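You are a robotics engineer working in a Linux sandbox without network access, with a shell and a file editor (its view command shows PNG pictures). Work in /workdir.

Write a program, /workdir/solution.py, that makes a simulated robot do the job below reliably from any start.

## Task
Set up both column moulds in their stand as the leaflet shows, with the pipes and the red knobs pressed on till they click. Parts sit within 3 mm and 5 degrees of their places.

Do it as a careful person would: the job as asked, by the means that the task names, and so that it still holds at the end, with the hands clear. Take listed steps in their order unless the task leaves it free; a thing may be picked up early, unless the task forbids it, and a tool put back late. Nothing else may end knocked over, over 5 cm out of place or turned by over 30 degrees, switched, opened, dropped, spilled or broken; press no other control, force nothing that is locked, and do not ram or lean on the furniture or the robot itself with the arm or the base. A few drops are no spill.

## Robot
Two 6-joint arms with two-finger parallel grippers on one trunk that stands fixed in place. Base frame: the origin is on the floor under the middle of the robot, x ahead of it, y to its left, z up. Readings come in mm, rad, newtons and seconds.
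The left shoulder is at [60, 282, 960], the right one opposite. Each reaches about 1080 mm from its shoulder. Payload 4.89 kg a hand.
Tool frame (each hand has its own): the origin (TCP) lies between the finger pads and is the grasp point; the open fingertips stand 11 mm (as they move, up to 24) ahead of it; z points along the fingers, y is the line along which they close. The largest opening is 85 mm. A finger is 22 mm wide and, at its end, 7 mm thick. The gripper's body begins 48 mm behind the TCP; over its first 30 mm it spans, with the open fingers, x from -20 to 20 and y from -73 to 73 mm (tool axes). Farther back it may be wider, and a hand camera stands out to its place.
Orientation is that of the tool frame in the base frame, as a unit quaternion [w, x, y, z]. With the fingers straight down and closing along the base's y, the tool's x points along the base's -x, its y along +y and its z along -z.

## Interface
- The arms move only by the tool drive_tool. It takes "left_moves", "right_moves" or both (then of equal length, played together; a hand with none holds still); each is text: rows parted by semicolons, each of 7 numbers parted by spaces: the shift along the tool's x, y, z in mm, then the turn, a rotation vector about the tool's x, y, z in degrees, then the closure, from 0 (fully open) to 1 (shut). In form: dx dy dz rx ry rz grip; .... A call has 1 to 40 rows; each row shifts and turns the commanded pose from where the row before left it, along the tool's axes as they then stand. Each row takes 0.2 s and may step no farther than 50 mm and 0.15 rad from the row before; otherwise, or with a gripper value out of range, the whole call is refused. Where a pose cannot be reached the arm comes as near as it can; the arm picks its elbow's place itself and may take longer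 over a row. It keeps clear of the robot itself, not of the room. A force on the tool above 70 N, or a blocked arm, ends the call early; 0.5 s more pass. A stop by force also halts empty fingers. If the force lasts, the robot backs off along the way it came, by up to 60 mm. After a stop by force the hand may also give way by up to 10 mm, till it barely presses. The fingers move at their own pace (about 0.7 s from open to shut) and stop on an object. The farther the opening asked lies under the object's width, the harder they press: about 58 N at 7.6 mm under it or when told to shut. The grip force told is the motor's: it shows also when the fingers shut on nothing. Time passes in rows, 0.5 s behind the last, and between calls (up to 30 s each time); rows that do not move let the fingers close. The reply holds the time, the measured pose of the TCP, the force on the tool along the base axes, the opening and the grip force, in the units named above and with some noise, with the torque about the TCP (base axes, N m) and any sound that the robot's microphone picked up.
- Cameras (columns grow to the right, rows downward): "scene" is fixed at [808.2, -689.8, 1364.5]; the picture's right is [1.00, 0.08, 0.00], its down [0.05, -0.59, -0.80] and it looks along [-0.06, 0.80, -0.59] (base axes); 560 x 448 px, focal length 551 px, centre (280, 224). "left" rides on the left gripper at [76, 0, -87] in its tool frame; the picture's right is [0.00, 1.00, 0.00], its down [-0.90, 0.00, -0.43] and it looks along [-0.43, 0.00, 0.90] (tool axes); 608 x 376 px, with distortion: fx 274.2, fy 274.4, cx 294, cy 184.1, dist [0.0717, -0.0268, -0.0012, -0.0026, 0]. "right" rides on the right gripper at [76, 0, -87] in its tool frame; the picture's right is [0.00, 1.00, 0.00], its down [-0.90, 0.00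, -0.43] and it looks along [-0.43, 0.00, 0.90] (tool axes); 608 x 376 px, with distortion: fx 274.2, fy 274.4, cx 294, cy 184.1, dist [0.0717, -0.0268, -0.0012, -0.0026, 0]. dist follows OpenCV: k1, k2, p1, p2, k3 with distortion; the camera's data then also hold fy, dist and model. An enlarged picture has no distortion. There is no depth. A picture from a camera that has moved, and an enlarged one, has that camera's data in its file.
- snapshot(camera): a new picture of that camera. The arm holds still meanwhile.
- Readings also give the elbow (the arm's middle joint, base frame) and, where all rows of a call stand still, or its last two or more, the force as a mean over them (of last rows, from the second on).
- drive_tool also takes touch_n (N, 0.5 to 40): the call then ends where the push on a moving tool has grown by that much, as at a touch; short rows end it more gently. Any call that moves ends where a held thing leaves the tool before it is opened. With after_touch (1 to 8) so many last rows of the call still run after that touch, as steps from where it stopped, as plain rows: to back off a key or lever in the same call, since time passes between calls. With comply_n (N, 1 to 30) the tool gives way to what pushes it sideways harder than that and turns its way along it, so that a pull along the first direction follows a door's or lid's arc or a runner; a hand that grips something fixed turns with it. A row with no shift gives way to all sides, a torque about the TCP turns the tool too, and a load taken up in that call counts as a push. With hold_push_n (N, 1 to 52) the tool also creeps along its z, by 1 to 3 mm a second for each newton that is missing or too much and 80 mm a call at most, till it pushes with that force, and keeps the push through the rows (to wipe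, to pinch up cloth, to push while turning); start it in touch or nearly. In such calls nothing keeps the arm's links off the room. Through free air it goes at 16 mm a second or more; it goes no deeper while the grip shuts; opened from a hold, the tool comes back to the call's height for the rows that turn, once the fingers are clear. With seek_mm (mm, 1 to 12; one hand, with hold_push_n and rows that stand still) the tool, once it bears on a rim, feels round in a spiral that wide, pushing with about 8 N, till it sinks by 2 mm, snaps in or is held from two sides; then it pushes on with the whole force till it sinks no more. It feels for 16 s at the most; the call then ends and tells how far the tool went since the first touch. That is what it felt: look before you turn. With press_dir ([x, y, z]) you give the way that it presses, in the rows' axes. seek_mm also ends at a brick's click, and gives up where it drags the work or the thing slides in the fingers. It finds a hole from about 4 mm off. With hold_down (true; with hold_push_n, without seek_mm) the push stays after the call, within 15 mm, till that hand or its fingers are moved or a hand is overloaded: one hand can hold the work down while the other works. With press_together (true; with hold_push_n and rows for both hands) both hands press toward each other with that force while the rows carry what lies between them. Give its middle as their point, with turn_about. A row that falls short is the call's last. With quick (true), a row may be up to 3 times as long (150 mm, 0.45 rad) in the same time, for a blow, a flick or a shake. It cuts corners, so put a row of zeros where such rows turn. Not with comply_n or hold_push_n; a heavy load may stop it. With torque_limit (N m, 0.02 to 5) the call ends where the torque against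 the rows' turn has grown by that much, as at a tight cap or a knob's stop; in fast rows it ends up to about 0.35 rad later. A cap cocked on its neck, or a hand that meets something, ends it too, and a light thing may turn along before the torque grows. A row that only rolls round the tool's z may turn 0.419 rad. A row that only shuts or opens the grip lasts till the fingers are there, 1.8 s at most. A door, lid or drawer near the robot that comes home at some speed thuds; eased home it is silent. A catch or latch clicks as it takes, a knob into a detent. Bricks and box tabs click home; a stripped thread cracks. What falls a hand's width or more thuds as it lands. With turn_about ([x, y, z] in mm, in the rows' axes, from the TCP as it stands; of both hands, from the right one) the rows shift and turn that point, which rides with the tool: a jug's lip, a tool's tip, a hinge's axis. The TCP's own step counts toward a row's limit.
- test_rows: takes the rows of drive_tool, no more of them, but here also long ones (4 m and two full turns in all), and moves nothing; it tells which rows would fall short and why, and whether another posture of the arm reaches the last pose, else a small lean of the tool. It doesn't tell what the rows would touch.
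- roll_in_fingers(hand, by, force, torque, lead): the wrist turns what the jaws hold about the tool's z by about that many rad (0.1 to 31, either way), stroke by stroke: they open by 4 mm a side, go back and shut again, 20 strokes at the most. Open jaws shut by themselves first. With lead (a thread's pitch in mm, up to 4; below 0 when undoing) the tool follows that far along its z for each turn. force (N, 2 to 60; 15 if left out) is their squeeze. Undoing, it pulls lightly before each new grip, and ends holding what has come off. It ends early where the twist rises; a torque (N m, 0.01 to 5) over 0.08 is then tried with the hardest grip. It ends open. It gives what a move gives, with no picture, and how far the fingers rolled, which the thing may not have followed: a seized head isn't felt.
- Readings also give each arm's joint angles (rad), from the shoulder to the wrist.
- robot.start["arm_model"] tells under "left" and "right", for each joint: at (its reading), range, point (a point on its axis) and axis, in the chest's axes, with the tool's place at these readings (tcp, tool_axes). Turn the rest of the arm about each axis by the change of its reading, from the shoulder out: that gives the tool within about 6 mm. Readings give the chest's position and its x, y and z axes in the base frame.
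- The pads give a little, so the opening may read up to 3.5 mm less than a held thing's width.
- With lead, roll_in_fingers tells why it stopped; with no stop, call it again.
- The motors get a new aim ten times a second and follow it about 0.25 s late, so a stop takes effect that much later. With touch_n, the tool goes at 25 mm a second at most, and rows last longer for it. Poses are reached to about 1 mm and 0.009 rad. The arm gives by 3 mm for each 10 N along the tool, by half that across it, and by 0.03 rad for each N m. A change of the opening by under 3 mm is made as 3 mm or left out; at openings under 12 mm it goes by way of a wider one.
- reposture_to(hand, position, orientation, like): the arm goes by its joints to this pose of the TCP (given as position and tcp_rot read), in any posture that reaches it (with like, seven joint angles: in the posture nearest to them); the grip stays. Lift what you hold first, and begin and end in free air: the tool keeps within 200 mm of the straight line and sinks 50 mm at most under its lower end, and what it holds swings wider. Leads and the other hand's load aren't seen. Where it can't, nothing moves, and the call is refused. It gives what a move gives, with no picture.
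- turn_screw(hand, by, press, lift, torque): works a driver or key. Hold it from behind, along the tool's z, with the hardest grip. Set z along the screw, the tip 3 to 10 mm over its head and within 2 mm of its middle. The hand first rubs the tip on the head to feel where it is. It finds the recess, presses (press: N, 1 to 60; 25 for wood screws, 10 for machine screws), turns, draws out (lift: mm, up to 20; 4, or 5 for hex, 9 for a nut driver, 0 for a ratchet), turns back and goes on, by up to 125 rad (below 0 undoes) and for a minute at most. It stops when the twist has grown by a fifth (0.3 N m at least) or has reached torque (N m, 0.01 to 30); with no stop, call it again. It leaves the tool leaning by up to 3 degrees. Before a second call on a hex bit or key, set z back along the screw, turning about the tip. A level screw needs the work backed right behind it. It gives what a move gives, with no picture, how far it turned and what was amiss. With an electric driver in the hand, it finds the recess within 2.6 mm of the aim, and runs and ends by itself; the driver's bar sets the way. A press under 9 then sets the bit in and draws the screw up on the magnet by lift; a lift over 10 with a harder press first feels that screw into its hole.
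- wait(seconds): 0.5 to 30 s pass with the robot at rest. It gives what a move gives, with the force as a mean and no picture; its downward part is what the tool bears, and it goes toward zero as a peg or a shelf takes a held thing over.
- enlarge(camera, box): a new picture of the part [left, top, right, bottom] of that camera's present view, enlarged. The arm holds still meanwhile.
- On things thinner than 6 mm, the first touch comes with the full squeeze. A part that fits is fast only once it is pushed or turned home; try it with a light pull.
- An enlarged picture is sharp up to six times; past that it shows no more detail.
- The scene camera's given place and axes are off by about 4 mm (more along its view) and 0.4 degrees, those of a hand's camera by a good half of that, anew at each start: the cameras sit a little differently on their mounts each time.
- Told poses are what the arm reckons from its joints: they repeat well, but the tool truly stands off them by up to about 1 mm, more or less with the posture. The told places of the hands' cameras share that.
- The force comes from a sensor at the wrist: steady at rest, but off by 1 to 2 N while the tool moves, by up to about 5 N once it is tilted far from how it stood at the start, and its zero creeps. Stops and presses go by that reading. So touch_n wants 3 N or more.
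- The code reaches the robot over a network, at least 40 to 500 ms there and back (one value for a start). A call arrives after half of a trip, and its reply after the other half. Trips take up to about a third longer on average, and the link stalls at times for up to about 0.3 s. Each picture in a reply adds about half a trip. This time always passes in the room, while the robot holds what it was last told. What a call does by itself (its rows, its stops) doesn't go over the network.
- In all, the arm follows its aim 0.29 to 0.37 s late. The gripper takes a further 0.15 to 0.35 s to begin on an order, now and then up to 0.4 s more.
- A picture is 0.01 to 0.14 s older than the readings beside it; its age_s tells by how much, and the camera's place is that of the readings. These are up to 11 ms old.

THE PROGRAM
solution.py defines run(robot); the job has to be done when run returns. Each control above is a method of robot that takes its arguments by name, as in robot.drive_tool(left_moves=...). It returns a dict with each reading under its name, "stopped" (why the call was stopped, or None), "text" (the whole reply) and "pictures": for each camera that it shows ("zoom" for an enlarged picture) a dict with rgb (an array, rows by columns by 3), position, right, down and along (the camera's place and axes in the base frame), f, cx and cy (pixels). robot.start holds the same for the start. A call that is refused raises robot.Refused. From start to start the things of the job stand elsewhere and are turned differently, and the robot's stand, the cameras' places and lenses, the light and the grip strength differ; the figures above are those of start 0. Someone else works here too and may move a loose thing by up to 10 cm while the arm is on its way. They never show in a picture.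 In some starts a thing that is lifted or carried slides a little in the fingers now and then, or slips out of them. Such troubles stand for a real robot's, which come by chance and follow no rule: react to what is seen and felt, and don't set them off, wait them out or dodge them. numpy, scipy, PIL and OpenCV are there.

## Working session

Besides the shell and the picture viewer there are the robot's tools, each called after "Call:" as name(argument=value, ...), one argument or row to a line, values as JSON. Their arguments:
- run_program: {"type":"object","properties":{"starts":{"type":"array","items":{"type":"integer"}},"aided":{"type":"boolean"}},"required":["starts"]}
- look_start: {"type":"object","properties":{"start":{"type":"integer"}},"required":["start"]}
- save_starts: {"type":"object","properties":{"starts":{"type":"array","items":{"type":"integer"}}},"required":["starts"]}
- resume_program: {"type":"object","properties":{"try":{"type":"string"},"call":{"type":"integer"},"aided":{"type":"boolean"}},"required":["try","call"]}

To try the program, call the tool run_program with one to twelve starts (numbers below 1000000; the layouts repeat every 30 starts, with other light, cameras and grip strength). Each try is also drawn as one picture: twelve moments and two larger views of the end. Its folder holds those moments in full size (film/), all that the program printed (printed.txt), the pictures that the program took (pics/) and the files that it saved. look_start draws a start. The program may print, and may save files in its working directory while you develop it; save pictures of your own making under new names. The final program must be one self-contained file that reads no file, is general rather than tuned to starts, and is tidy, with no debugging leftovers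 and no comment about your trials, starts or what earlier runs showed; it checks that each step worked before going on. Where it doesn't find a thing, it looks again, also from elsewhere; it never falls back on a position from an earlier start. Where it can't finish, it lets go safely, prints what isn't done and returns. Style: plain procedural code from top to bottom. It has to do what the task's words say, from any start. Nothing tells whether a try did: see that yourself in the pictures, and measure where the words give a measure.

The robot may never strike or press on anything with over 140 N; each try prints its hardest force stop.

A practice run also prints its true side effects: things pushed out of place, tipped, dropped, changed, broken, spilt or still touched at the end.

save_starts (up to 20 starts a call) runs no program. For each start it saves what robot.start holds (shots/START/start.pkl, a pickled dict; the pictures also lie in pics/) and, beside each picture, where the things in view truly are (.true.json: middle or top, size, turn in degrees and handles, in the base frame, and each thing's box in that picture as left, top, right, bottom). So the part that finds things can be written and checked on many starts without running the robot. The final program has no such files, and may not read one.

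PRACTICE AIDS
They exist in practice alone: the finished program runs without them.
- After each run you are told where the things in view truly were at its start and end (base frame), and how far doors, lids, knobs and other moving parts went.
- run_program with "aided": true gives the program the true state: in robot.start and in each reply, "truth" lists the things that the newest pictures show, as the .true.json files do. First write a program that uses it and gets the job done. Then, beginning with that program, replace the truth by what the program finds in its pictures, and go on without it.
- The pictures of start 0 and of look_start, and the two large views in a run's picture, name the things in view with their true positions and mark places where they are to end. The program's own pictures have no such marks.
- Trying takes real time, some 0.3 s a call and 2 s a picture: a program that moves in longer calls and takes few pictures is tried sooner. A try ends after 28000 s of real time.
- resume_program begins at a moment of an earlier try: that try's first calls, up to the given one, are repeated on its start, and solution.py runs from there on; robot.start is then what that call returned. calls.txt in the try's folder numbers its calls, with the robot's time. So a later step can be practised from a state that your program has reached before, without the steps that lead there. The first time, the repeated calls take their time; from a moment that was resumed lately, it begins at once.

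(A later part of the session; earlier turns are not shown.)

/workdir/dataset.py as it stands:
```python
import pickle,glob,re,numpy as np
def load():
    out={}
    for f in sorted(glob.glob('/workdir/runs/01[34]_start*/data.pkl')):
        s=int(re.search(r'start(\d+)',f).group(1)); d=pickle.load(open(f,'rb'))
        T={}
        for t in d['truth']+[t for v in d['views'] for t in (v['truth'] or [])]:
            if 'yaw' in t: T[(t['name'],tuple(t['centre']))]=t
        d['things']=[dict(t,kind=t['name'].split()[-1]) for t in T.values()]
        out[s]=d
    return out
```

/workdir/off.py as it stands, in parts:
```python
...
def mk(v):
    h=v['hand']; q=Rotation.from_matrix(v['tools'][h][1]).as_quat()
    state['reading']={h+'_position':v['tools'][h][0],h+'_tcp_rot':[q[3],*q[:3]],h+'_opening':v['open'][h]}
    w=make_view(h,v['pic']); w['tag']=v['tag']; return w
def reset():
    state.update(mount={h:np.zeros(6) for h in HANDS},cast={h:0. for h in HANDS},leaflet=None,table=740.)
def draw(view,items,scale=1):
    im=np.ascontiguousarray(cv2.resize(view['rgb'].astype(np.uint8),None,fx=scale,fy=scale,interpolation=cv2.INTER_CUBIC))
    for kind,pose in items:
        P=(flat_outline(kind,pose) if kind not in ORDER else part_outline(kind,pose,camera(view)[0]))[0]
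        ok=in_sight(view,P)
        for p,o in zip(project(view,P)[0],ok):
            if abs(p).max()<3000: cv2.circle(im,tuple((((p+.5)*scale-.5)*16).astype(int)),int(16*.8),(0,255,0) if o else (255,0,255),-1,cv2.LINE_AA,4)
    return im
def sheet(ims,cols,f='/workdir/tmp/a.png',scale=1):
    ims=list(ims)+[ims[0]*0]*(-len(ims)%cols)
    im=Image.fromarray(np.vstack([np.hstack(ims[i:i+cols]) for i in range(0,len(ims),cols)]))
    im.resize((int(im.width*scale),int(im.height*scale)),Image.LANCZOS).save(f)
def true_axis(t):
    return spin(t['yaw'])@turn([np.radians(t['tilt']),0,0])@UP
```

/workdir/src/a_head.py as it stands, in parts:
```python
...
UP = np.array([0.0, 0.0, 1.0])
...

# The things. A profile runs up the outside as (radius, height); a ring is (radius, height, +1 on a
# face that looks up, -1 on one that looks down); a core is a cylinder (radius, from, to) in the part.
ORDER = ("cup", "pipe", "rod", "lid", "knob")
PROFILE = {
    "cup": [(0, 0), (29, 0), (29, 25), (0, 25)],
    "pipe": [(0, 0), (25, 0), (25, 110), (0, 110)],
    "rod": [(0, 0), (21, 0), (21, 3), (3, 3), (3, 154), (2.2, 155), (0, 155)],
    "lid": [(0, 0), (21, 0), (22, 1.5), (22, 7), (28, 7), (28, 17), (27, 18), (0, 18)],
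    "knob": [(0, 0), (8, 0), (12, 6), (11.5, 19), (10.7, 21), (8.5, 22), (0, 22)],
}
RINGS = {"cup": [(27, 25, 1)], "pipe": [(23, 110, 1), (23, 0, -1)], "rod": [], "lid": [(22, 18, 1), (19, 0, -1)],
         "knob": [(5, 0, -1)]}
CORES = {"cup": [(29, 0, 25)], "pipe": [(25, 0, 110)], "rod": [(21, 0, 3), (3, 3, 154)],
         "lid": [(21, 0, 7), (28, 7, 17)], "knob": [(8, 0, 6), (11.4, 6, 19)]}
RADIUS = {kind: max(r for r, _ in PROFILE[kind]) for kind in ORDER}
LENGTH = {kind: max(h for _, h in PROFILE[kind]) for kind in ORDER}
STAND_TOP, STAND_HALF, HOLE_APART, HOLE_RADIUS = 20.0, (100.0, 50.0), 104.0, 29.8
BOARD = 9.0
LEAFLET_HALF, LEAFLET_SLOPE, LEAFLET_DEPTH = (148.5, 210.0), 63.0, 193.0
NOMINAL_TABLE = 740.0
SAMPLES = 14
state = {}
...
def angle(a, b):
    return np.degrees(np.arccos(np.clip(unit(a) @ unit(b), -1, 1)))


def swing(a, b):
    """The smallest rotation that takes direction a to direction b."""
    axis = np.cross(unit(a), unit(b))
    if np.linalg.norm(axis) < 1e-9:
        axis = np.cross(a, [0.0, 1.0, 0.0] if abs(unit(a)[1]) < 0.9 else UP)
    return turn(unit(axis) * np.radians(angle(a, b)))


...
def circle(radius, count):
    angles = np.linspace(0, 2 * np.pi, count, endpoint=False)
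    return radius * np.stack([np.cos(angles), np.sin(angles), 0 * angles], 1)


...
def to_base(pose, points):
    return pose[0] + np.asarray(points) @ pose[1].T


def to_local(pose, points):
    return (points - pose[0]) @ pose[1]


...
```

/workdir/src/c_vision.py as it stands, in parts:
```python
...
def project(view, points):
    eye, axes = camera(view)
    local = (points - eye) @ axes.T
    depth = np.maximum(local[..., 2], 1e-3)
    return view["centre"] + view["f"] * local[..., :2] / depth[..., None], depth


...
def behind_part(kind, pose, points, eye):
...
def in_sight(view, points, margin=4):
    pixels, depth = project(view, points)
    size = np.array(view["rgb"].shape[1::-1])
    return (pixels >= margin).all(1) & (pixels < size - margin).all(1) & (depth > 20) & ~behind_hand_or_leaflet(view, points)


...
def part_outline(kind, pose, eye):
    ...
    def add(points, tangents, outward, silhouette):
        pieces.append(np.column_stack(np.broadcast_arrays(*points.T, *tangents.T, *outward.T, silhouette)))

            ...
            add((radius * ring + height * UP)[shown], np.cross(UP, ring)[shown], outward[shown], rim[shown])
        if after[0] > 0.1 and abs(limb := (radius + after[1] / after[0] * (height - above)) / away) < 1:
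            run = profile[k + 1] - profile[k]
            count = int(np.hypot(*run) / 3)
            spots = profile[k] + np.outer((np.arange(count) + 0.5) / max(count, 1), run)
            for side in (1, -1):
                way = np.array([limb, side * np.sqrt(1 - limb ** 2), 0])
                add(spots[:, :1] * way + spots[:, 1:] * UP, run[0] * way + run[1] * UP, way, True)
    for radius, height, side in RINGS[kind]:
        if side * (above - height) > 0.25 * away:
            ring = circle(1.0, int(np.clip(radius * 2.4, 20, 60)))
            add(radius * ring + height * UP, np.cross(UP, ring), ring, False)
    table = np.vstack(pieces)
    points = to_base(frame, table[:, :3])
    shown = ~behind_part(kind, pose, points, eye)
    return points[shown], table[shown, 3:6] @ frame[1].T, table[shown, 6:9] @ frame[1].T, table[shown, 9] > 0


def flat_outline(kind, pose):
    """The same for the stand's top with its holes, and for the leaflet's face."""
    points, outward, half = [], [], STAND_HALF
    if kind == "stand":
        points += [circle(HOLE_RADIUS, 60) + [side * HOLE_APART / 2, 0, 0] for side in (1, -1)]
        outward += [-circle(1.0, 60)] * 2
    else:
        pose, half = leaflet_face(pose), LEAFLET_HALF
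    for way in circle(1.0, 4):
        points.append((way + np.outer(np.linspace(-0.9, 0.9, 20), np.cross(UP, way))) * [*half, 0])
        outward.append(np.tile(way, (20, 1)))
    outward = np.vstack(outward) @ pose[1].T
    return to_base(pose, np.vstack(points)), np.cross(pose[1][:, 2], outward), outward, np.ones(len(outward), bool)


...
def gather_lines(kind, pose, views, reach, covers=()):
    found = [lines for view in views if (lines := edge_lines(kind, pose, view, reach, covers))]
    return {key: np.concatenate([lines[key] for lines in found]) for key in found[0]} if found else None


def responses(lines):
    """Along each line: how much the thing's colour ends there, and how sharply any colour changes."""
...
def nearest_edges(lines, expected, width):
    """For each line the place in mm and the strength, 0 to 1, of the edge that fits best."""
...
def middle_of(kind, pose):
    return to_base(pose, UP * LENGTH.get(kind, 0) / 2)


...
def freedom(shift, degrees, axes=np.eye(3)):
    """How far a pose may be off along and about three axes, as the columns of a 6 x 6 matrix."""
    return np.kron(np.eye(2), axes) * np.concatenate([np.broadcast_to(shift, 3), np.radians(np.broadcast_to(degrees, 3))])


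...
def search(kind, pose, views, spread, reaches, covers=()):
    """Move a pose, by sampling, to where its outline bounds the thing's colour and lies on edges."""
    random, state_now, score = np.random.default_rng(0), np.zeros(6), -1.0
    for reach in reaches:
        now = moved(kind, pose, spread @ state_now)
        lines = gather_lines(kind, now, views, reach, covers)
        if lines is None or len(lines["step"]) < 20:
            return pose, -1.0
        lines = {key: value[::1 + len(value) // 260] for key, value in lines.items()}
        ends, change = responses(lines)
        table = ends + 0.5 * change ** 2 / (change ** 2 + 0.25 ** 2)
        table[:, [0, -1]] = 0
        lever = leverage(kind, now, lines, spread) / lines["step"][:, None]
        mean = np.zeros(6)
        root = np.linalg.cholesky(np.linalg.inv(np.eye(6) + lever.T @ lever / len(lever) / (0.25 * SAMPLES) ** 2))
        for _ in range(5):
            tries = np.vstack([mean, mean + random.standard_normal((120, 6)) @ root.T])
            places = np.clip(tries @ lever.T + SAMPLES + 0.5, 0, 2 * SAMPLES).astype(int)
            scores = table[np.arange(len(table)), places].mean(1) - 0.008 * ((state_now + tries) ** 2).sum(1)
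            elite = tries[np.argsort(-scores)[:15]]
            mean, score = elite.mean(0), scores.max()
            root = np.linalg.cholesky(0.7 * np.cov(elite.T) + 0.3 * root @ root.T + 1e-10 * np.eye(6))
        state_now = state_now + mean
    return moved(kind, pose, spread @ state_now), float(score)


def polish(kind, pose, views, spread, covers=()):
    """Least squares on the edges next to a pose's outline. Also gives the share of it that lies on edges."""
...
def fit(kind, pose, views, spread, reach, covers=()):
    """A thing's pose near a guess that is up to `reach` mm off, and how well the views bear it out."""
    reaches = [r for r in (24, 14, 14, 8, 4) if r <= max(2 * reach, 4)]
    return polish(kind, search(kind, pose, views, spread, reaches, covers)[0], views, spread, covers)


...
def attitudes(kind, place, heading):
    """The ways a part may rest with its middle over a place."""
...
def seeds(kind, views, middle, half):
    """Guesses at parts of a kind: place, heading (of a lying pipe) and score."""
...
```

View /workdir/tmp/a.png

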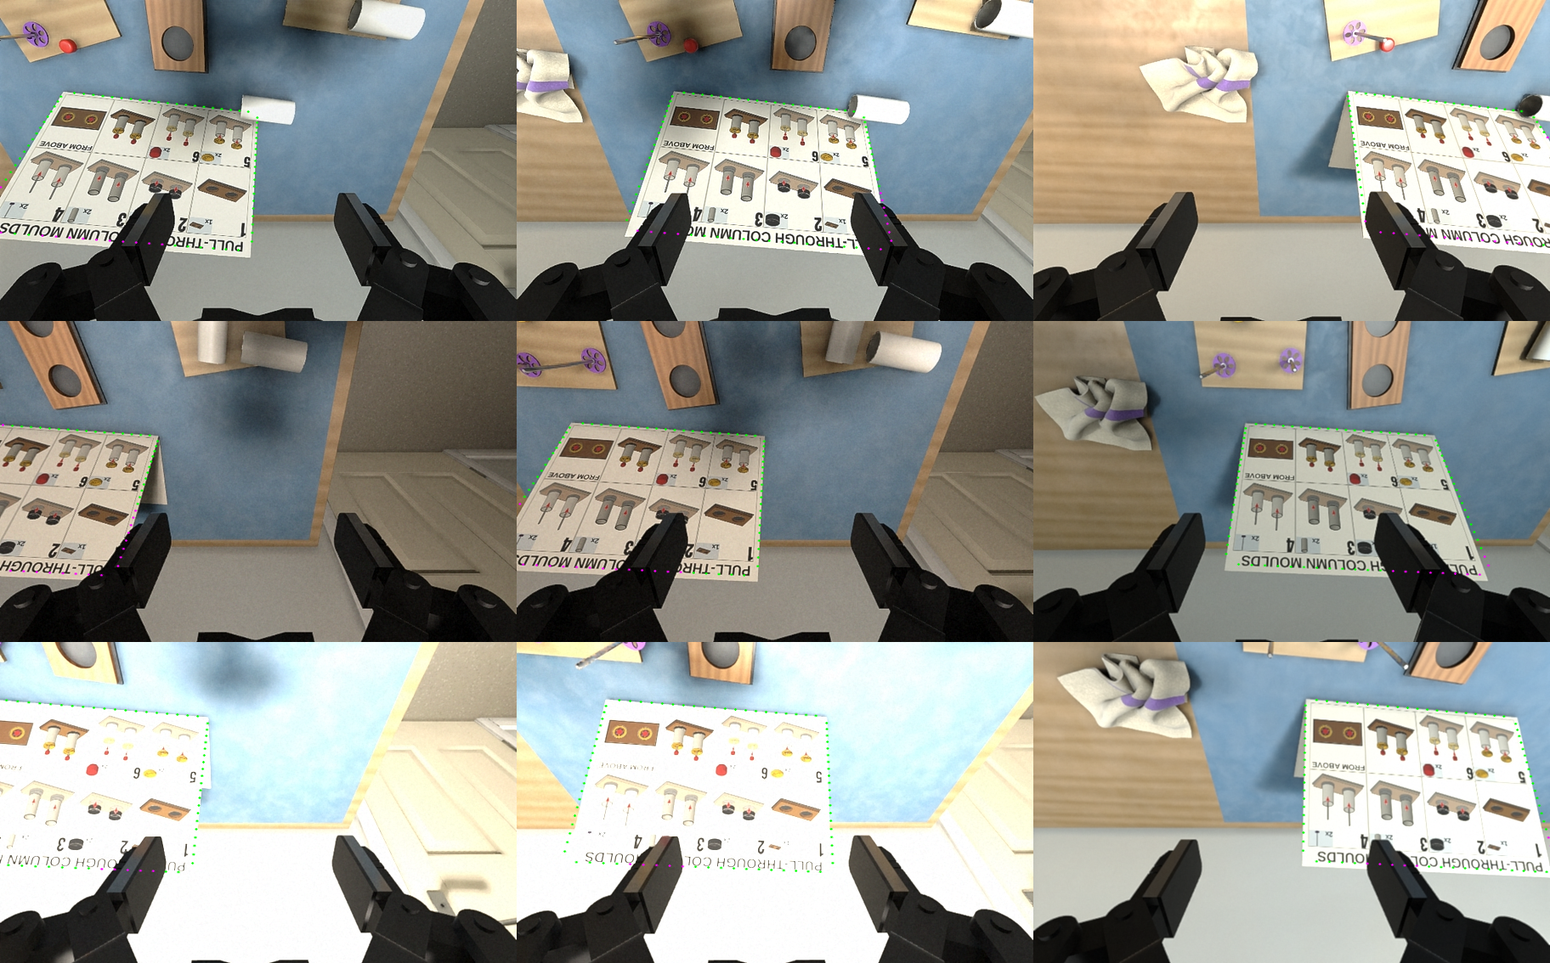

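```bash
cd /workdir && sed -i 's/(148.5, 210.0), 63.0, 193.0/(153.0, 210.0), 60.0, 193.0/' src/a_head.py && cat >> src/c_vision.py <<'E'


def resting_freedom(kind, pose):
    tilt = 4 if kind in ("rod", "pipe") and pose[1][2, 2] > 0.9 else 12
    return freedom([8, 8, 5], [tilt, tilt, 12])


def lowest(kind, pose):
    profile, axis = np.array(PROFILE[kind]), pose[1][:, 2]
    return pose[0][2] + np.min(profile[:, 1] * axis[2] - profile[:, 0] * np.hypot(*axis[:2]))


def best_attitude(kind, views, guesses):
    """The best of several guesses at one part, fitted: (merit, pose)."""
    rough = sorted((search(kind, pose, views, resting_freedom(kind, pose), (14, 10))[::-1] for pose in guesses),
                   key=lambda found: -found[0])
    best = -1.0, guesses[0]
    for _, pose in rough[:3]:
        pose, score = search(kind, pose, views, resting_freedom(kind, pose), (8, 4))
        pose, support = polish(kind, pose, views, resting_freedom(kind, pose) / 2)
        if -5 < lowest(kind, pose) - state["table"] < 30 and (score + support) / 2 > best[0]:
            best = (score + support) / 2, pose
    return best


def overlapping(kind, a, b):
    along = np.outer(np.linspace(0.1, 0.9, 9), UP * LENGTH[kind])
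    gaps = np.linalg.norm(to_base(a, along)[:, None] - to_base(b, along), axis=2)
    return gaps.min() < (1.5 * RADIUS[kind] if kind != "rod" else 6) or np.linalg.norm(a[0] - b[0]) < RADIUS[kind]


def find_parts(kind, views, middle, half):
    """The loose parts of a kind that the views show, as (merit, pose), the best first."""
    found = []
    for place, heading, score in seeds(kind, views, middle, half):
        if (abs(to_local(state["stand"], place)[:2]) < np.array(STAND_HALF) - 10).all():
            continue
        seeing = sorted((view for view in views if in_sight(view, place[None])[0]),
                        key=lambda view: np.linalg.norm(view["at"] - place) / view["f"])
        if len(seeing) > 1:
            found.append((*best_attitude(kind, seeing[:3], attitudes(kind, place, heading)), score))
    parts = []
    for merit, pose, score in sorted(found, key=lambda part: -part[0]):
        if merit > 0 and not any(overlapping(kind, pose, other[1]) for other in parts):
            parts.append((merit, pose, score))
    return parts
E
cat > t3.py <<'E'
from off import *
import pickle
D=load(); CAL=pickle.load(open('tmp/cal.pkl','rb')); tag=sys.argv[1]; kinds=sys.argv[2].split(',') if len(sys.argv)>2 else ORDER
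for kind in kinds:
  good=[];bad=[];t0=time.time();odd=[]
  for s,d in sorted(D.items()):
    reset(); state.update(CAL[s]); V=[mk(v) for v in d['views'] if v['tag']==tag]
    if tag=='wide': V=[v for v in V if v['hand']==('left' if kind in('cup','pipe') else 'right')]
    T=[t for t in d['things'] if t['kind']==kind]; used=set()
    for merit,pose,score in find_parts(kind,V,state['stand'][0],600):
        c=middle_of(kind,pose); e=[np.linalg.norm(c-t['centre']) for t in T]; k=int(np.argmin(e))
        if e[k]<25:
            t=T[k]; used.add(k); tl=angle(pose[1][:,2],UP); dt=abs(tl-t['tilt']) if kind!='pipe' else angle(pose[1][:,2]*np.sign(pose[1][:,2]@true_axis(t)),true_axis(t))
            good.append((merit,e[k],dt,score))
            if e[k]>4 or dt>7 or merit<.6: odd.append(f"{s}:m{merit:.2f} e{e[k]:.0f} a{dt:.0f}(t{t['tilt']})")
        else: bad.append((round(merit,2),s,c.round().astype(int).tolist()))
    odd+=[f"{s}:MISS{[int(x) for x in T[k]['centre']]}" for k in range(len(T)) if k not in used]
  g=np.array(good); print(kind,len(g),'merit',np.percentile(g[:,0],[0,10,50]).round(2),'err',np.percentile(g[:,1],[50,90]).round(1),'ang',np.percentile(g[:,2],[50,90]).round(1),'seed',g[:,3].min().round(2),f'{(time.time()-t0)/len(D):.1f}s')
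  print('   odd',odd); print('   false',len(bad),sorted(bad,reverse=True)[:5])
E
python3 t1.py > /dev/null; python3 t3.py over
```

```text
cup 25 merit [0.58 0.62 0.69] err [4.5 7.6] ang [172.2 178.7] seed 0.6 0.7s
   odd ['0:m0.82 e5 a178(t0)', '0:MISS[460, 215, 761]', '1:m0.80 e4 a178(t0)', '1:m0.76 e5 a179(t0)', '2:m0.73 e1 a178(t0)', '3:m0.78 e5 a178(t0)', '3:m0.75 e5 a177(t0)', '4:m0.74 e4 a156(t0)', '4:MISS[326, 336, 761]', '6:m0.71 e4 a172(t0)', '6:m0.63 e2 a7(t0)', '9:m0.64 e8 a3(t0)', '9:MISS[443, 192, 761]', '10:m0.63 e9 a177(t0)', '10:m0.60 e9 a170(t0)', '11:m0.72 e5 a178(t0)', '11:m0.65 e5 a3(t18)', '13:m0.66 e4 a4(t18)', '16:m0.76 e2 a170(t0)', '16:m0.72 e1 a179(t0)', '17:m0.74 e3 a179(t0)', '18:m0.64 e4 a177(t0)', '18:m0.58 e7 a169(t0)', '19:m0.65 e5 a178(t0)', '19:m0.62 e6 a167(t0)']
   false 0 []
pipe 25 merit [0.34 0.45 0.72] err [ 2.3 12.7] ang [1.1 3. ] seed 0.41 1.3s
   odd ['1:m0.44 e19 a2(t90)', '6:m0.47 e3 a1(t90)', '6:m0.34 e23 a1(t90)', '9:m0.37 e21 a1(t90)', '9:MISS[550, 230, 774]', '10:m0.67 e2 a14(t97)', '13:MISS[777, 413, 774]', '16:MISS[440, 440, 774]', '18:m0.73 e2 a38(t99)', '19:m0.60 e2 a0(t0)']
   false 19 [(0.42, 16, [139, -321, 769]), (0.37, 13, [455, -55, 772]), (0.35, 13, [453, -240, 802]), (0.33, 11, [979, -497, 774]), (0.32, 18, [147, 478, 769])]
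rod 28 merit [0.42 0.46 0.55] err [2.2 3.2] ang [0.3 0.7] seed 0.75 2.5s
   odd ['0:m0.58 e3 a0(t0)', '0:m0.53 e2 a1(t0)', '1:m0.57 e1 a0(t0)', '2:m0.56 e2 a0(t0)', '3:m0.59 e3 a0(t0)', '3:m0.57 e2 a0(t0)', '4:m0.56 e1 a1(t0)', '6:m0.56 e2 a0(t0)', '6:m0.54 e4 a0(t0)', '9:m0.50 e3 a0(t0)', '9:m0.46 e3 a0(t0)', '10:m0.56 e2 a0(t0)', '10:m0.50 e2 a0(t0)', '11:m0.48 e2 a0(t0)', '11:m0.46 e4 a1(t0)', '13:m0.56 e2 a0(t0)', '13:m0.56 e2 a0(t0)', '16:m0.55 e3 a0(t0)', '17:m0.52 e1 a0(t0)', '17:m0.51 e2 a0(t0)', '18:m0.51 e2 a0(t0)', '18:m0.51 e3 a0(t0)', '19:m0.45 e2 a0(t0)', '19:m0.42 e1 a1(t0)']
   false 24 [(0.33, 16, [647, -390, 749]), (0.33, 0, [1240, -282, 761]), (0.31, 16, [545, -502, 751]), (0.31, 0, [1205, -287, 756]), (0.3, 4, [611, -608, 752])]
lid 28 merit [0.48 0.62 0.67] err [2.4 5.2] ang [ 2.3 12.2] seed 0.52 1.5s
   odd ['3:m0.67 e5 a14(t0)', '6:m0.52 e5 a4(t0)', '6:m0.48 e5 a166(t0)', '11:m0.64 e5 a16(t0)', '11:m0.59 e3 a12(t0)', '13:m0.73 e9 a12(t0)', '13:m0.64 e5 a1(t0)']
   false 0 []
knob 28 merit [0.62 0.85 0.95] err [2.4 3.7] ang [ 5.  41.4] seed 0.67 0.7s
   odd ['2:m0.99 e2 a105(t180)', '2:m0.89 e1 a16(t0)', '3:m0.98 e2 a7(t0)', '9:m0.82 e3 a7(t0)', '11:m0.90 e4 a173(t180)', '13:m0.96 e5 a5(t0)', '13:m0.92 e3 a7(t0)', '17:m0.96 e4 a100(t125)', '18:m0.95 e2 a9(t0)', '18:m0.88 e2 a11(t0)']
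   false 0 []
```

```bash
cd /workdir && cat > t4.py <<'E'
from off import *
import pickle
D=load(); CAL=pickle.load(open('tmp/cal.pkl','rb')); kinds=sys.argv[1].split(',') if len(sys.argv)>1 else ORDER
rng=np.random.default_rng(1); ims=[]
for kind in kinds:
  good=[];t0=time.time();odd=[]
  for s,d in sorted(D.items()):
    reset(); state.update(CAL[s]); A=[mk(v) for v in d['views'] if v['tag']==kind]
    for t in [t for t in d['things'] if t['kind']==kind]:
        c=np.array(t['centre'],float); V=[v for v in A if np.linalg.norm(project(v,c[None])[0][0]-[304,189])<60]
        if len(V)<2: continue
        V=[V[0],V[-1]]
        place=c+rng.normal(0,3,3)
        G=attitudes(kind,place,(t['yaw']+90+rng.normal(0,4)) if kind=='pipe' and t['tilt'] else None)
        merit,pose=best_attitude(kind,V,G)
        e=middle_of(kind,pose)-c; ta=true_axis(t)
        dt=abs(angle(pose[1][:,2],UP)-t['tilt']) if kind!='pipe' else min(angle(pose[1][:,2],ta),angle(-pose[1][:,2],ta))
        wrong=[g for g in G if abs(angle(g[1][:,2],UP)-t['tilt'])>60]
        m2=best_attitude(kind,V,wrong)[0] if wrong and kind!='pipe' else 0
        good.append((merit,*e,dt,merit-m2))
        if np.linalg.norm(e)>2.7 or dt>3 or merit<.55 or merit-m2<.05:
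            odd.append(f"{s}:m{merit:.2f}/{m2:.2f} e{e.round().astype(int)} a{dt:.0f}(t{t['tilt']})")
            ims+=[draw(v,[(kind,pose)]) for v in V]
  g=np.array(good); print(kind,len(g),'merit',np.percentile(g[:,0],[0,10,50]).round(2),'bias',np.median(g[:,1:4],0).round(1),'sd',g[:,1:4].std(0).round(1),'ang',np.percentile(g[:,4],[50,90]).round(1),'gap',np.percentile(g[:,5],[0,20,50]).round(2),f'{(time.time()-t0)/len(g):.1f}s')
  print('   odd',odd[:10])
if ims: sheet(ims[:16],4,scale=.66)
E
rm -f tmp/a.png; python3 t4.py
```

```text
cup 26 merit [0.63 0.71 0.82] bias [-0.4  0.4  0.6] sd [0.7 0.6 0.5] ang [179.  179.8] gap [0. 0. 0.] 0.4s
   odd ['0:m0.93/0.93 e[0 0 1] a180(t0)', '0:m0.89/0.89 e[0 0 1] a180(t0)', '1:m0.83/0.83 e[0 0 0] a179(t0)', '2:m0.83/0.83 e[-1  1  1] a178(t0)', '2:m0.81/0.81 e[-1  1  0] a179(t0)', '3:m0.91/0.91 e[-1  0  2] a180(t0)', '3:m0.94/0.94 e[0 0 2] a180(t0)', '4:m0.71/0.71 e[0 0 2] a177(t0)', '4:m0.73/0.73 e[1 0 1] a177(t0)', '6:m0.78/0.78 e[0 0 0] a180(t0)']
pipe 28 merit [0.48 0.57 0.69] bias [-0.2  0.5 -0.3] sd [1.  0.6 1. ] ang [1.2 3.4] gap [0.48 0.64 0.69] 0.1s
   odd ['0:m0.81/0.00 e[1 1 0] a3(t91)', '1:m0.50/0.00 e[3 0 0] a4(t90)', '10:m0.65/0.00 e[-1  1 -1] a14(t97)', '18:m0.48/0.00 e[ 1  0 -5] a30(t99)', '19:m0.51/0.00 e[1 1 0] a0(t0)']
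rod 28 merit [0.57 0.58 0.64] bias [-0.7 -0.7  1.9] sd [0.8 1.  0.8] ang [0.2 0.4] gap [0.36 0.9  1.63] 0.8s
   odd ['2:m0.64/-1.00 e[2 0 2] a0(t0)', '3:m0.67/-1.00 e[-1 -1  2] a0(t0)', '3:m0.63/-1.00 e[-1 -1  3] a0(t0)', '4:m0.65/-1.00 e[1 2 2] a0(t0)', '6:m0.64/-1.00 e[-1  0  4] a0(t0)', '6:m0.61/-1.00 e[-1  1  3] a0(t0)', '9:m0.58/0.21 e[-1 -2  2] a0(t0)', '9:m0.57/-1.00 e[-2 -1  2] a0(t0)', '10:m0.66/0.19 e[ 0 -1  2] a0(t0)', '13:m0.64/0.19 e[ 0 -2  3] a0(t0)']
lid 23 merit [0.68 0.7  0.73] bias [-0.4 -0.4  0.8] sd [0.8 0.8 0.9] ang [2.9 3.8] gap [0.12 0.15 0.18] 0.5s
   odd ['0:m0.81/0.63 e[ 0 -1  0] a3(t0)', '1:m0.70/0.55 e[-1  0  0] a4(t0)', '2:m0.72/0.54 e[1 0 1] a3(t0)', '3:m0.73/0.55 e[-1 -1  2] a4(t0)', '4:m0.74/0.56 e[1 2 1] a3(t0)', '6:m0.71/0.58 e[0 1 2] a2(t0)', '6:m0.70/0.57 e[0 0 3] a1(t0)', '10:m0.75/0.56 e[-1 -1  1] a4(t0)', '13:m0.73/0.58 e[ 0 -1  2] a4(t0)', '17:m0.72/0.55 e[-1  0  0] a4(t0)']
knob 23 merit [0.86 0.91 1.  ] bias [-0.6  0.   1.3] sd [0.8 1.  1.3] ang [1.7 4. ] gap [0.   0.17 0.25] 0.4s
   odd ['0:m1.02/0.78 e[ 0 -1  0] a3(t0)', '2:m0.86/0.86 e[ 2  0 -3] a179(t180)', '3:m1.00/0.73 e[-1 -1  3] a1(t0)', '4:m0.88/0.73 e[0 1 1] a3(t0)', '4:m0.95/0.67 e[2 2 2] a2(t0)', '6:m0.98/0.73 e[-1  1  3] a1(t0)', '9:m0.91/0.76 e[-1  0  1] a4(t0)', '11:m0.94/0.94 e[-1  0 -2] a177(t180)', '13:m1.01/0.77 e[ 0 -1  2] a3(t0)', '13:m1.02/0.73 e[ 0 -2  3] a1(t0)']
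```

```bash
cd /workdir && cat > t5.py <<'E'
from off import *
import pickle
D=load(); CAL=pickle.load(open('tmp/cal.pkl','rb')); ims=[]
def pair(s,kind,k):
    d=D[s]; reset(); state.update(CAL[s]); A=[mk(v) for v in d['views'] if v['tag']==kind]
    t=sorted([t for t in d['things'] if t['kind']==kind],key=lambda t:-t['tilt'])[k]; c=np.array(t['centre'],float)
    V=[v for v in A if np.linalg.norm(project(v,c[None])[0][0]-[304,189])<90]
    return t,c,V
if __name__=='__main__':
  for s,kind,k in [(9,'lid',0),(9,'lid',1),(2,'knob',0),(2,'knob',1),(17,'knob',0),(9,'rod',0)]:
    t,c,V=pair(s,kind,k)
    G=[g for g in attitudes(kind,c,None) if abs(angle(g[1][:,2],UP)-t['tilt'])<60]
    m,pose=best_attitude(kind,V,G); print(s,kind,t['tilt'],len(V),m,middle_of(kind,pose)-c)
    for v in V:
        sc={'lid':1.4,'knob':2.8,'rod':2.8}[kind]
        u=project(v,(pose[0] if kind=='rod' else c)[None])[0][0]*sc
        for items in ([],[(kind,pose)]):
            im=cv2.copyMakeBorder(draw(v,items,sc),200,200,200,200,0); x,y=u.astype(int); ims.append(im[y:y+400,x:x+400])
  sheet(ims[:24],4)
E
rm -f tmp/a.png; python3 t5.py
```

```text
9 lid 20 2 0.7307454717208901 [-0.45506017 -0.25919762  0.63404867]
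9 lid 0 2 0.6836988768091675 [-2.3256214  -0.51308311  0.00377536]
2 knob 180 2 0.8544564648366778 [1.23270417 0.02413083 0.65953871]
2 knob 0 2 0.9615760996440095 [0.75599897 0.41129569 2.02101875]
17 knob 125 0 -0.5 [0.00000000e+00 2.20010124e-05 7.52735095e-01]
9 rod 0 2 0.5791127714121733 [-1.46240349 -1.6826216   2.12187886]
```

View /workdir/tmp/a.png

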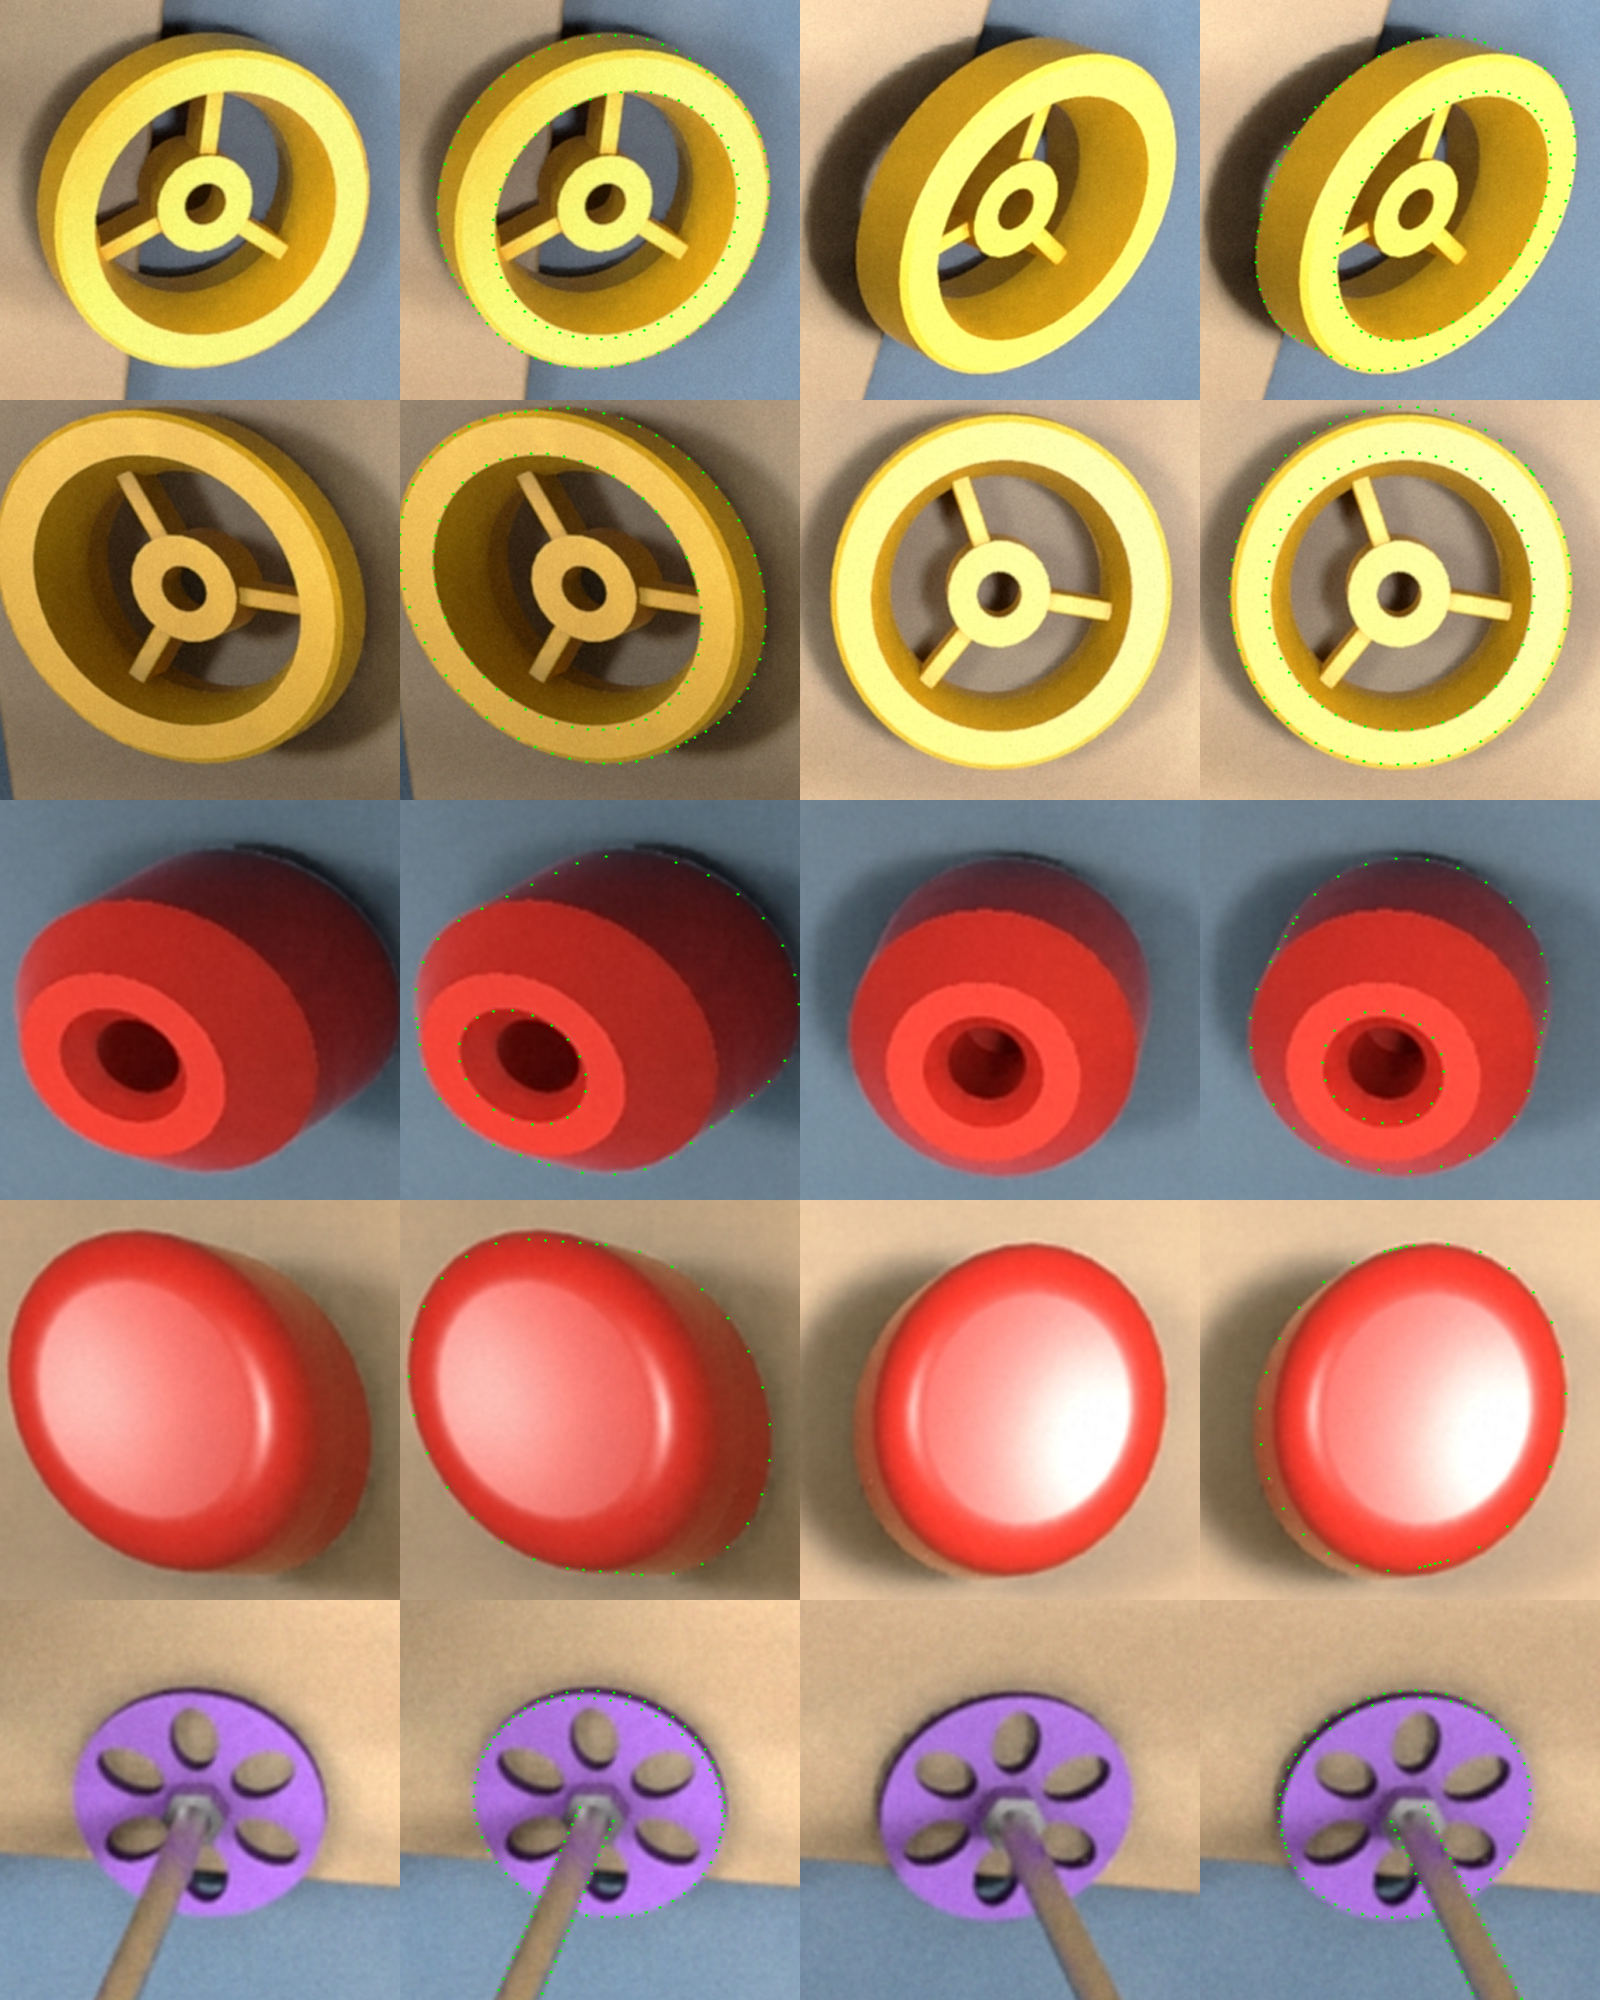

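```bash
cd /workdir && python3 - <<'E'
s=open('src/c_vision.py').read()
a=s.index("    for radius, height, side in RINGS[kind]:"); b=s.index("def flat_outline")
s=s[:a]+'''    outer = sum(len(piece) for piece in pieces)
    for radius, height, steepness in RINGS[kind]:
        if (above - height) / steepness > away:
            ring = circle(1.0, int(np.clip(radius * 2.4, 20, 60)))
            add(radius * ring + height * UP, np.cross(UP, ring), ring, False)
    table = np.vstack(pieces)
    points = to_base(frame, table[:, :3])
    shown = ~behind_part(kind, pose, points, eye) | (np.arange(len(table)) >= outer)
    return points[shown], table[shown, 3:6] @ frame[1].T, table[shown, 6:9] @ frame[1].T, table[shown, 9] > 0


'''+s[b:]
open('src/c_vision.py','w').write(s)
s=open('src/a_head.py').read()
a=s.index("RINGS = "); b=s.index("CORES = ")
s=s[:a]+'''RINGS = {
    "cup": [(27, 25, 0.25)],
    "pipe": [(23, 110, 0.25), (23, 0, -0.25)],
    "rod": [],
    "lid": [(21, 18, 0.25), (8.5, 9, 0.8), (3.7, 9, 0.8), (19, 0, -0.25), (8.5, 0, -0.25)],
    "knob": [(12, 6, -1.5), (8, 0, -0.6), (5, 0, -0.25), (3, 2.5, -1.2)],
}
'''+s[b:]
open('src/a_head.py','w').write(s)
E
cat > t6.py <<'E'
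from off import *
import pickle
D=load(); CAL=pickle.load(open('tmp/cal.pkl','rb'))
kind=sys.argv[1]; flipped=len(sys.argv)>2; cases=[]
for s,d in sorted(D.items()):
    reset(); state.update(CAL[s]); A=[mk(v) for v in d['views'] if v['tag']==kind]
    for t in [t for t in d['things'] if t['kind']==kind]:
        c=np.array(t['centre'],float); V=[v for v in A if np.linalg.norm(project(v,c[None])[0][0]-[304,189])<40]
        if len(V)<2 or t['tilt']!=(180 if flipped else 90 if kind=='pipe' else 0): continue
        R=swing(UP,true_axis(t)); pose=(c-R[:,2]*LENGTH[kind]/2,R); sp=freedom(2,[0.01,0.01,2])
        pose,sup=fit(kind,pose,V,sp,4); cases.append([s,V,pose,c,sp])
cases=cases[::2] if len(cases)>12 else cases
def total():
    o=[]
    for s,V,pose,c,sp in cases:
        state.update(CAL[s]); p,sup=polish(kind,pose,V,sp)
        L=gather_lines(kind,p,V,2.5); pl,st=nearest_edges(L,0*L['step'],0*L['step']+.5)
        o.append(np.mean(st*np.exp(-.5*(pl/.25)**2)))
    return np.mean(o)
print(kind,len(cases),total())
for rnd in range(3):
  for T in (PROFILE,RINGS):
    for i in range(len(T[kind])):
        for j in (0,1):
            v=T[kind][i]
            if v[0]==0 or (j==1 and v[1] in (0,LENGTH[kind])): continue
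            if T is RINGS and (v[2]<0)!=flipped and kind!='pipe': continue
            res=[]
            for dv in ((-2,-1.3,-.7,0,.7,1.3,2) if j and rnd==0 else (-.5,-.25,0,.25,.5) if j or rnd==0 else (-.15,0,.15)):
                w=list(v); w[j]=round(w[j]+dv,2); T[kind][i]=tuple(w)
                try: res.append((total()-.002*abs(dv),tuple(w)))
                except Exception: pass
            T[kind][i]=max(res)[1]
  for c in cases: state.update(CAL[c[0]]); c[2]=polish(kind,c[2],c[1],c[4])[0]
print(total(),PROFILE[kind],RINGS[kind],'z',np.mean([lowest(kind,c[2]) for c in cases]).round(1))
E
(python3 t6.py lid; python3 t6.py cup; python3 t6.py pipe) > tmp/o1 2>&1 & (python3 t6.py knob; python3 t6.py knob f; python3 t6.py rod) > tmp/o2 2>&1; wait; cat tmp/o1 tmp/o2
```

```text
lid 10 0.514105994351012
0.8028898127984376 [(0, 0), (21, 0), (22, 1.5), (22, 6.75), (28.15, 7), (27.9, 17), (27.25, 18), (0, 18)] [(21.4, 18, 0.25), (8.5, 11.75, 0.8), (3.7, 11.75, 0.8), (19, 0, -0.25), (8.5, 0, -0.25)] z 750.2
cup 10 0.6565494239407431
0.7048054538263887 [(0, 0), (28.35, 0), (29, 25), (0, 25)] [(26.85, 25, 0.25)] z 749.5
pipe 12 0.5185112225113719
0.5297962832801363 [(0, 0), (25.15, 0), (25, 110), (0, 110)] [(23.8, 110, 0.25), (22.85, 0, -0.25)] z 747.2
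knob 9 0.6636688640396701
0.7606486801475778 [(0, 0), (8, 0), (12, 5.05), (11.75, 18.3), (10.05, 21), (8.5, 22), (0, 22)] [(12, 6, -1.5), (8, 0, -0.6), (5, 0, -0.25), (3, 2.5, -1.2)] z 750.7
knob 1 0.653084051744894
0.7014634827829237 [(0, 0), (7.65, 0), (12, 6), (11.75, 18.5), (10.95, 20.75), (8.5, 22), (0, 22)] [(12, 5.25, -1.5), (8, 0, -0.6), (5, 0, -0.25), (3.25, 2.25, -1.2)] z 740.8
rod 14 0.6115129590395098
0.6714048858400385 [(0, 0), (20.35, 0), (21.25, 3.95), (3, 4.0), (3, 154), (2.2, 155), (0, 155)] [] z 749.6
```

```bash
cd /workdir && python3 - <<'E'
s=open('src/a_head.py').read()
a=s.index("# The things."); b=s.index("RADIUS = ")
s=s[:a]+'''# The things. A profile runs up the outside as (radius, height). A ring is an edge on an end face:
# (radius, height, how steeply it must be seen, below 0 from underneath). A core is a cylinder
# (radius, from, to) that lies within the part's outside.
ORDER = ("cup", "pipe", "rod", "lid", "knob")
PROFILE = {
    "cup": [(0, 0), (28.2, 0), (29, 1), (29, 25), (0, 25)],
    "pipe": [(0, 0), (25, 0), (25, 110), (0, 110)],
    "rod": [(0, 0), (21, 0), (21, 4), (3, 4), (3, 154), (2.2, 155), (0, 155)],
    "lid": [(0, 0), (21, 0), (22, 1.5), (22, 7), (28, 7), (28, 17), (27.2, 18), (0, 18)],
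    "knob": [(0, 0), (7.8, 0), (12, 5), (11.9, 18.2), (10.7, 20.8), (8.5, 22), (0, 22)],
}
RINGS = {
    "cup": [(26.9, 25, 0.25)],
    "pipe": [(23, 110, 0.25), (23, 0, -0.25)],
    "rod": [],
    "lid": [(21.4, 18, 0.25), (8.5, 11.8, 0.6), (3.7, 11.8, 0.6), (19, 0, -0.25), (8.5, 0, -0.25)],
    "knob": [(12, 5, -1.5), (7.8, 0, -0.6), (5, 0, -0.25), (3.2, 2.2, -1.2)],
}
CORES = {"cup": [(29, 1, 25)], "pipe": [(25, 0, 110)], "rod": [(21, 0, 4), (3, 4, 154)],
         "lid": [(21, 0, 7), (28, 7, 17)], "knob": [(7.8, 0, 5), (11.8, 5, 18.5)]}
'''+s[b:]
open('src/a_head.py','w').write(s)
s=open('src/c_vision.py').read()
s=s.replace('''        table = ends + 0.5 * change ** 2 / (change ** 2 + 0.25 ** 2)
        table[:, [0, -1]] = 0
''','''        table = ends + 0.5 * change ** 2 / (change ** 2 + 0.25 ** 2)
        table[:, [0, -1]] = 0
        table = (table - 0.15 * ~lines["silhouette"][:, None]) / max(lines["silhouette"].mean(), 0.5)
''')
a=s.index("def best_attitude"); b=s.index("def overlapping")
s=s[:a]+'''def merit(kind, pose, views, covers=()):
    """About 1 where a pose's outline bounds the part's colour and lies on edges, under 0.4 where not."""
    wide, close = (gather_lines(kind, pose, views, reach, covers) for reach in (8, 2.5))
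    if wide is None or wide["silhouette"].sum() < 12:
        return 0.0
    outer, noise = wide["silhouette"], np.maximum(close["pixel"], 0.45)
    places, strength = nearest_edges(close, 0 * noise, noise)
    on_edge = strength * np.exp(-0.5 * (places / noise) ** 2)
    inner = np.sum(on_edge[~outer] - 0.3) / max(outer.sum(), np.sum(~outer))
    return float(0.5 * responses(wide)[0][outer, SAMPLES].mean() + 0.5 * on_edge[outer].mean() + 0.4 * inner)


def best_attitude(kind, views, guesses):
    """The best of several guesses at one part, fitted: (merit, pose)."""
    rough = [search(kind, pose, views, resting_freedom(kind, pose), (14, 10)) for pose in guesses]
    best = -1.0, guesses[0]
    for pose, _ in rough[:2] + sorted(rough[2:], key=lambda found: -found[1])[:2]:
        pose = search(kind, pose, views, resting_freedom(kind, pose), (8, 4))[0]
        pose = polish(kind, pose, views, resting_freedom(kind, pose) / 2)[0]
        value = merit(kind, pose, views) + 0.03 * (pose[1][2, 2] > 0.8)
        if -5 < lowest(kind, pose) - state["table"] < 30 and value > best[0]:
            best = value, pose
    return best


'''+s[b:]
open('src/c_vision.py','w').write(s)
s=open('t4.py').read()
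s=s.replace("<60]\n        if len(V)<2","<45]\n        if len(V)<2").replace("np.linalg.norm(e)>2.7 or dt>3","np.linalg.norm(e)>3.6 or dt>4")
open('t4.py','w').write(s)
E
rm -f tmp/a.png; python3 t4.py
```

```text
cup 23 merit [0.8  0.92 1.03] bias [-0.5  0.3  0.8] sd [0.7 0.6 0.5] ang [0.5 3.4] gap [0.13 0.17 0.21] 0.5s
   odd ['16:m0.80/0.67 e[-1 -1  1] a5(t0)', '16:m0.92/0.73 e[1 0 1] a6(t0)']
pipe 28 merit [0.51 0.61 0.71] bias [-0.2  0.5 -0.2] sd [0.9 0.6 0.8] ang [1.1 2.9] gap [0.51 0.64 0.71] 0.1s
   odd ['1:m0.51/0.00 e[2 0 1] a1(t90)', '10:m0.67/0.00 e[-1  1 -1] a14(t97)', '18:m0.58/0.00 e[ 0  0 -3] a34(t99)']
rod 28 merit [0.93 0.96 1.01] bias [-0.6 -0.7  1.2] sd [0.8 1.  0.7] ang [0.2 0.3] gap [0.5  0.68 1.98] 1.0s
   odd []
lid 22 merit [1.   1.07 1.18] bias [-0.6 -0.4  0.9] sd [0.8 0.8 0.8] ang [0.3 0.7] gap [0.23 0.4  0.49] 0.7s
   odd []
knob 20 merit [0.88 0.89 0.95] bias [-0.6 -0.1  1.6] sd [0.7 1.  0.8] ang [  1.5 178. ] gap [0.   0.   0.01] 0.5s
   odd ['0:m0.95/0.91 e[-1 -1  1] a2(t0)', '2:m0.90/0.90 e[1 0 3] a178(t0)', '3:m0.92/0.91 e[ 0 -1  2] a2(t0)', '3:m0.95/0.94 e[-1 -2  3] a2(t0)', '4:m0.88/0.83 e[0 1 2] a2(t0)', '4:m0.89/0.89 e[2 1 2] a3(t0)', '6:m0.93/0.90 e[-1  1  3] a1(t0)', '9:m0.88/0.87 e[-1  0  1] a2(t0)', '10:m0.96/0.96 e[-1  0  2] a180(t0)', '10:m0.95/0.94 e[-1  0  2] a1(t0)']
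```

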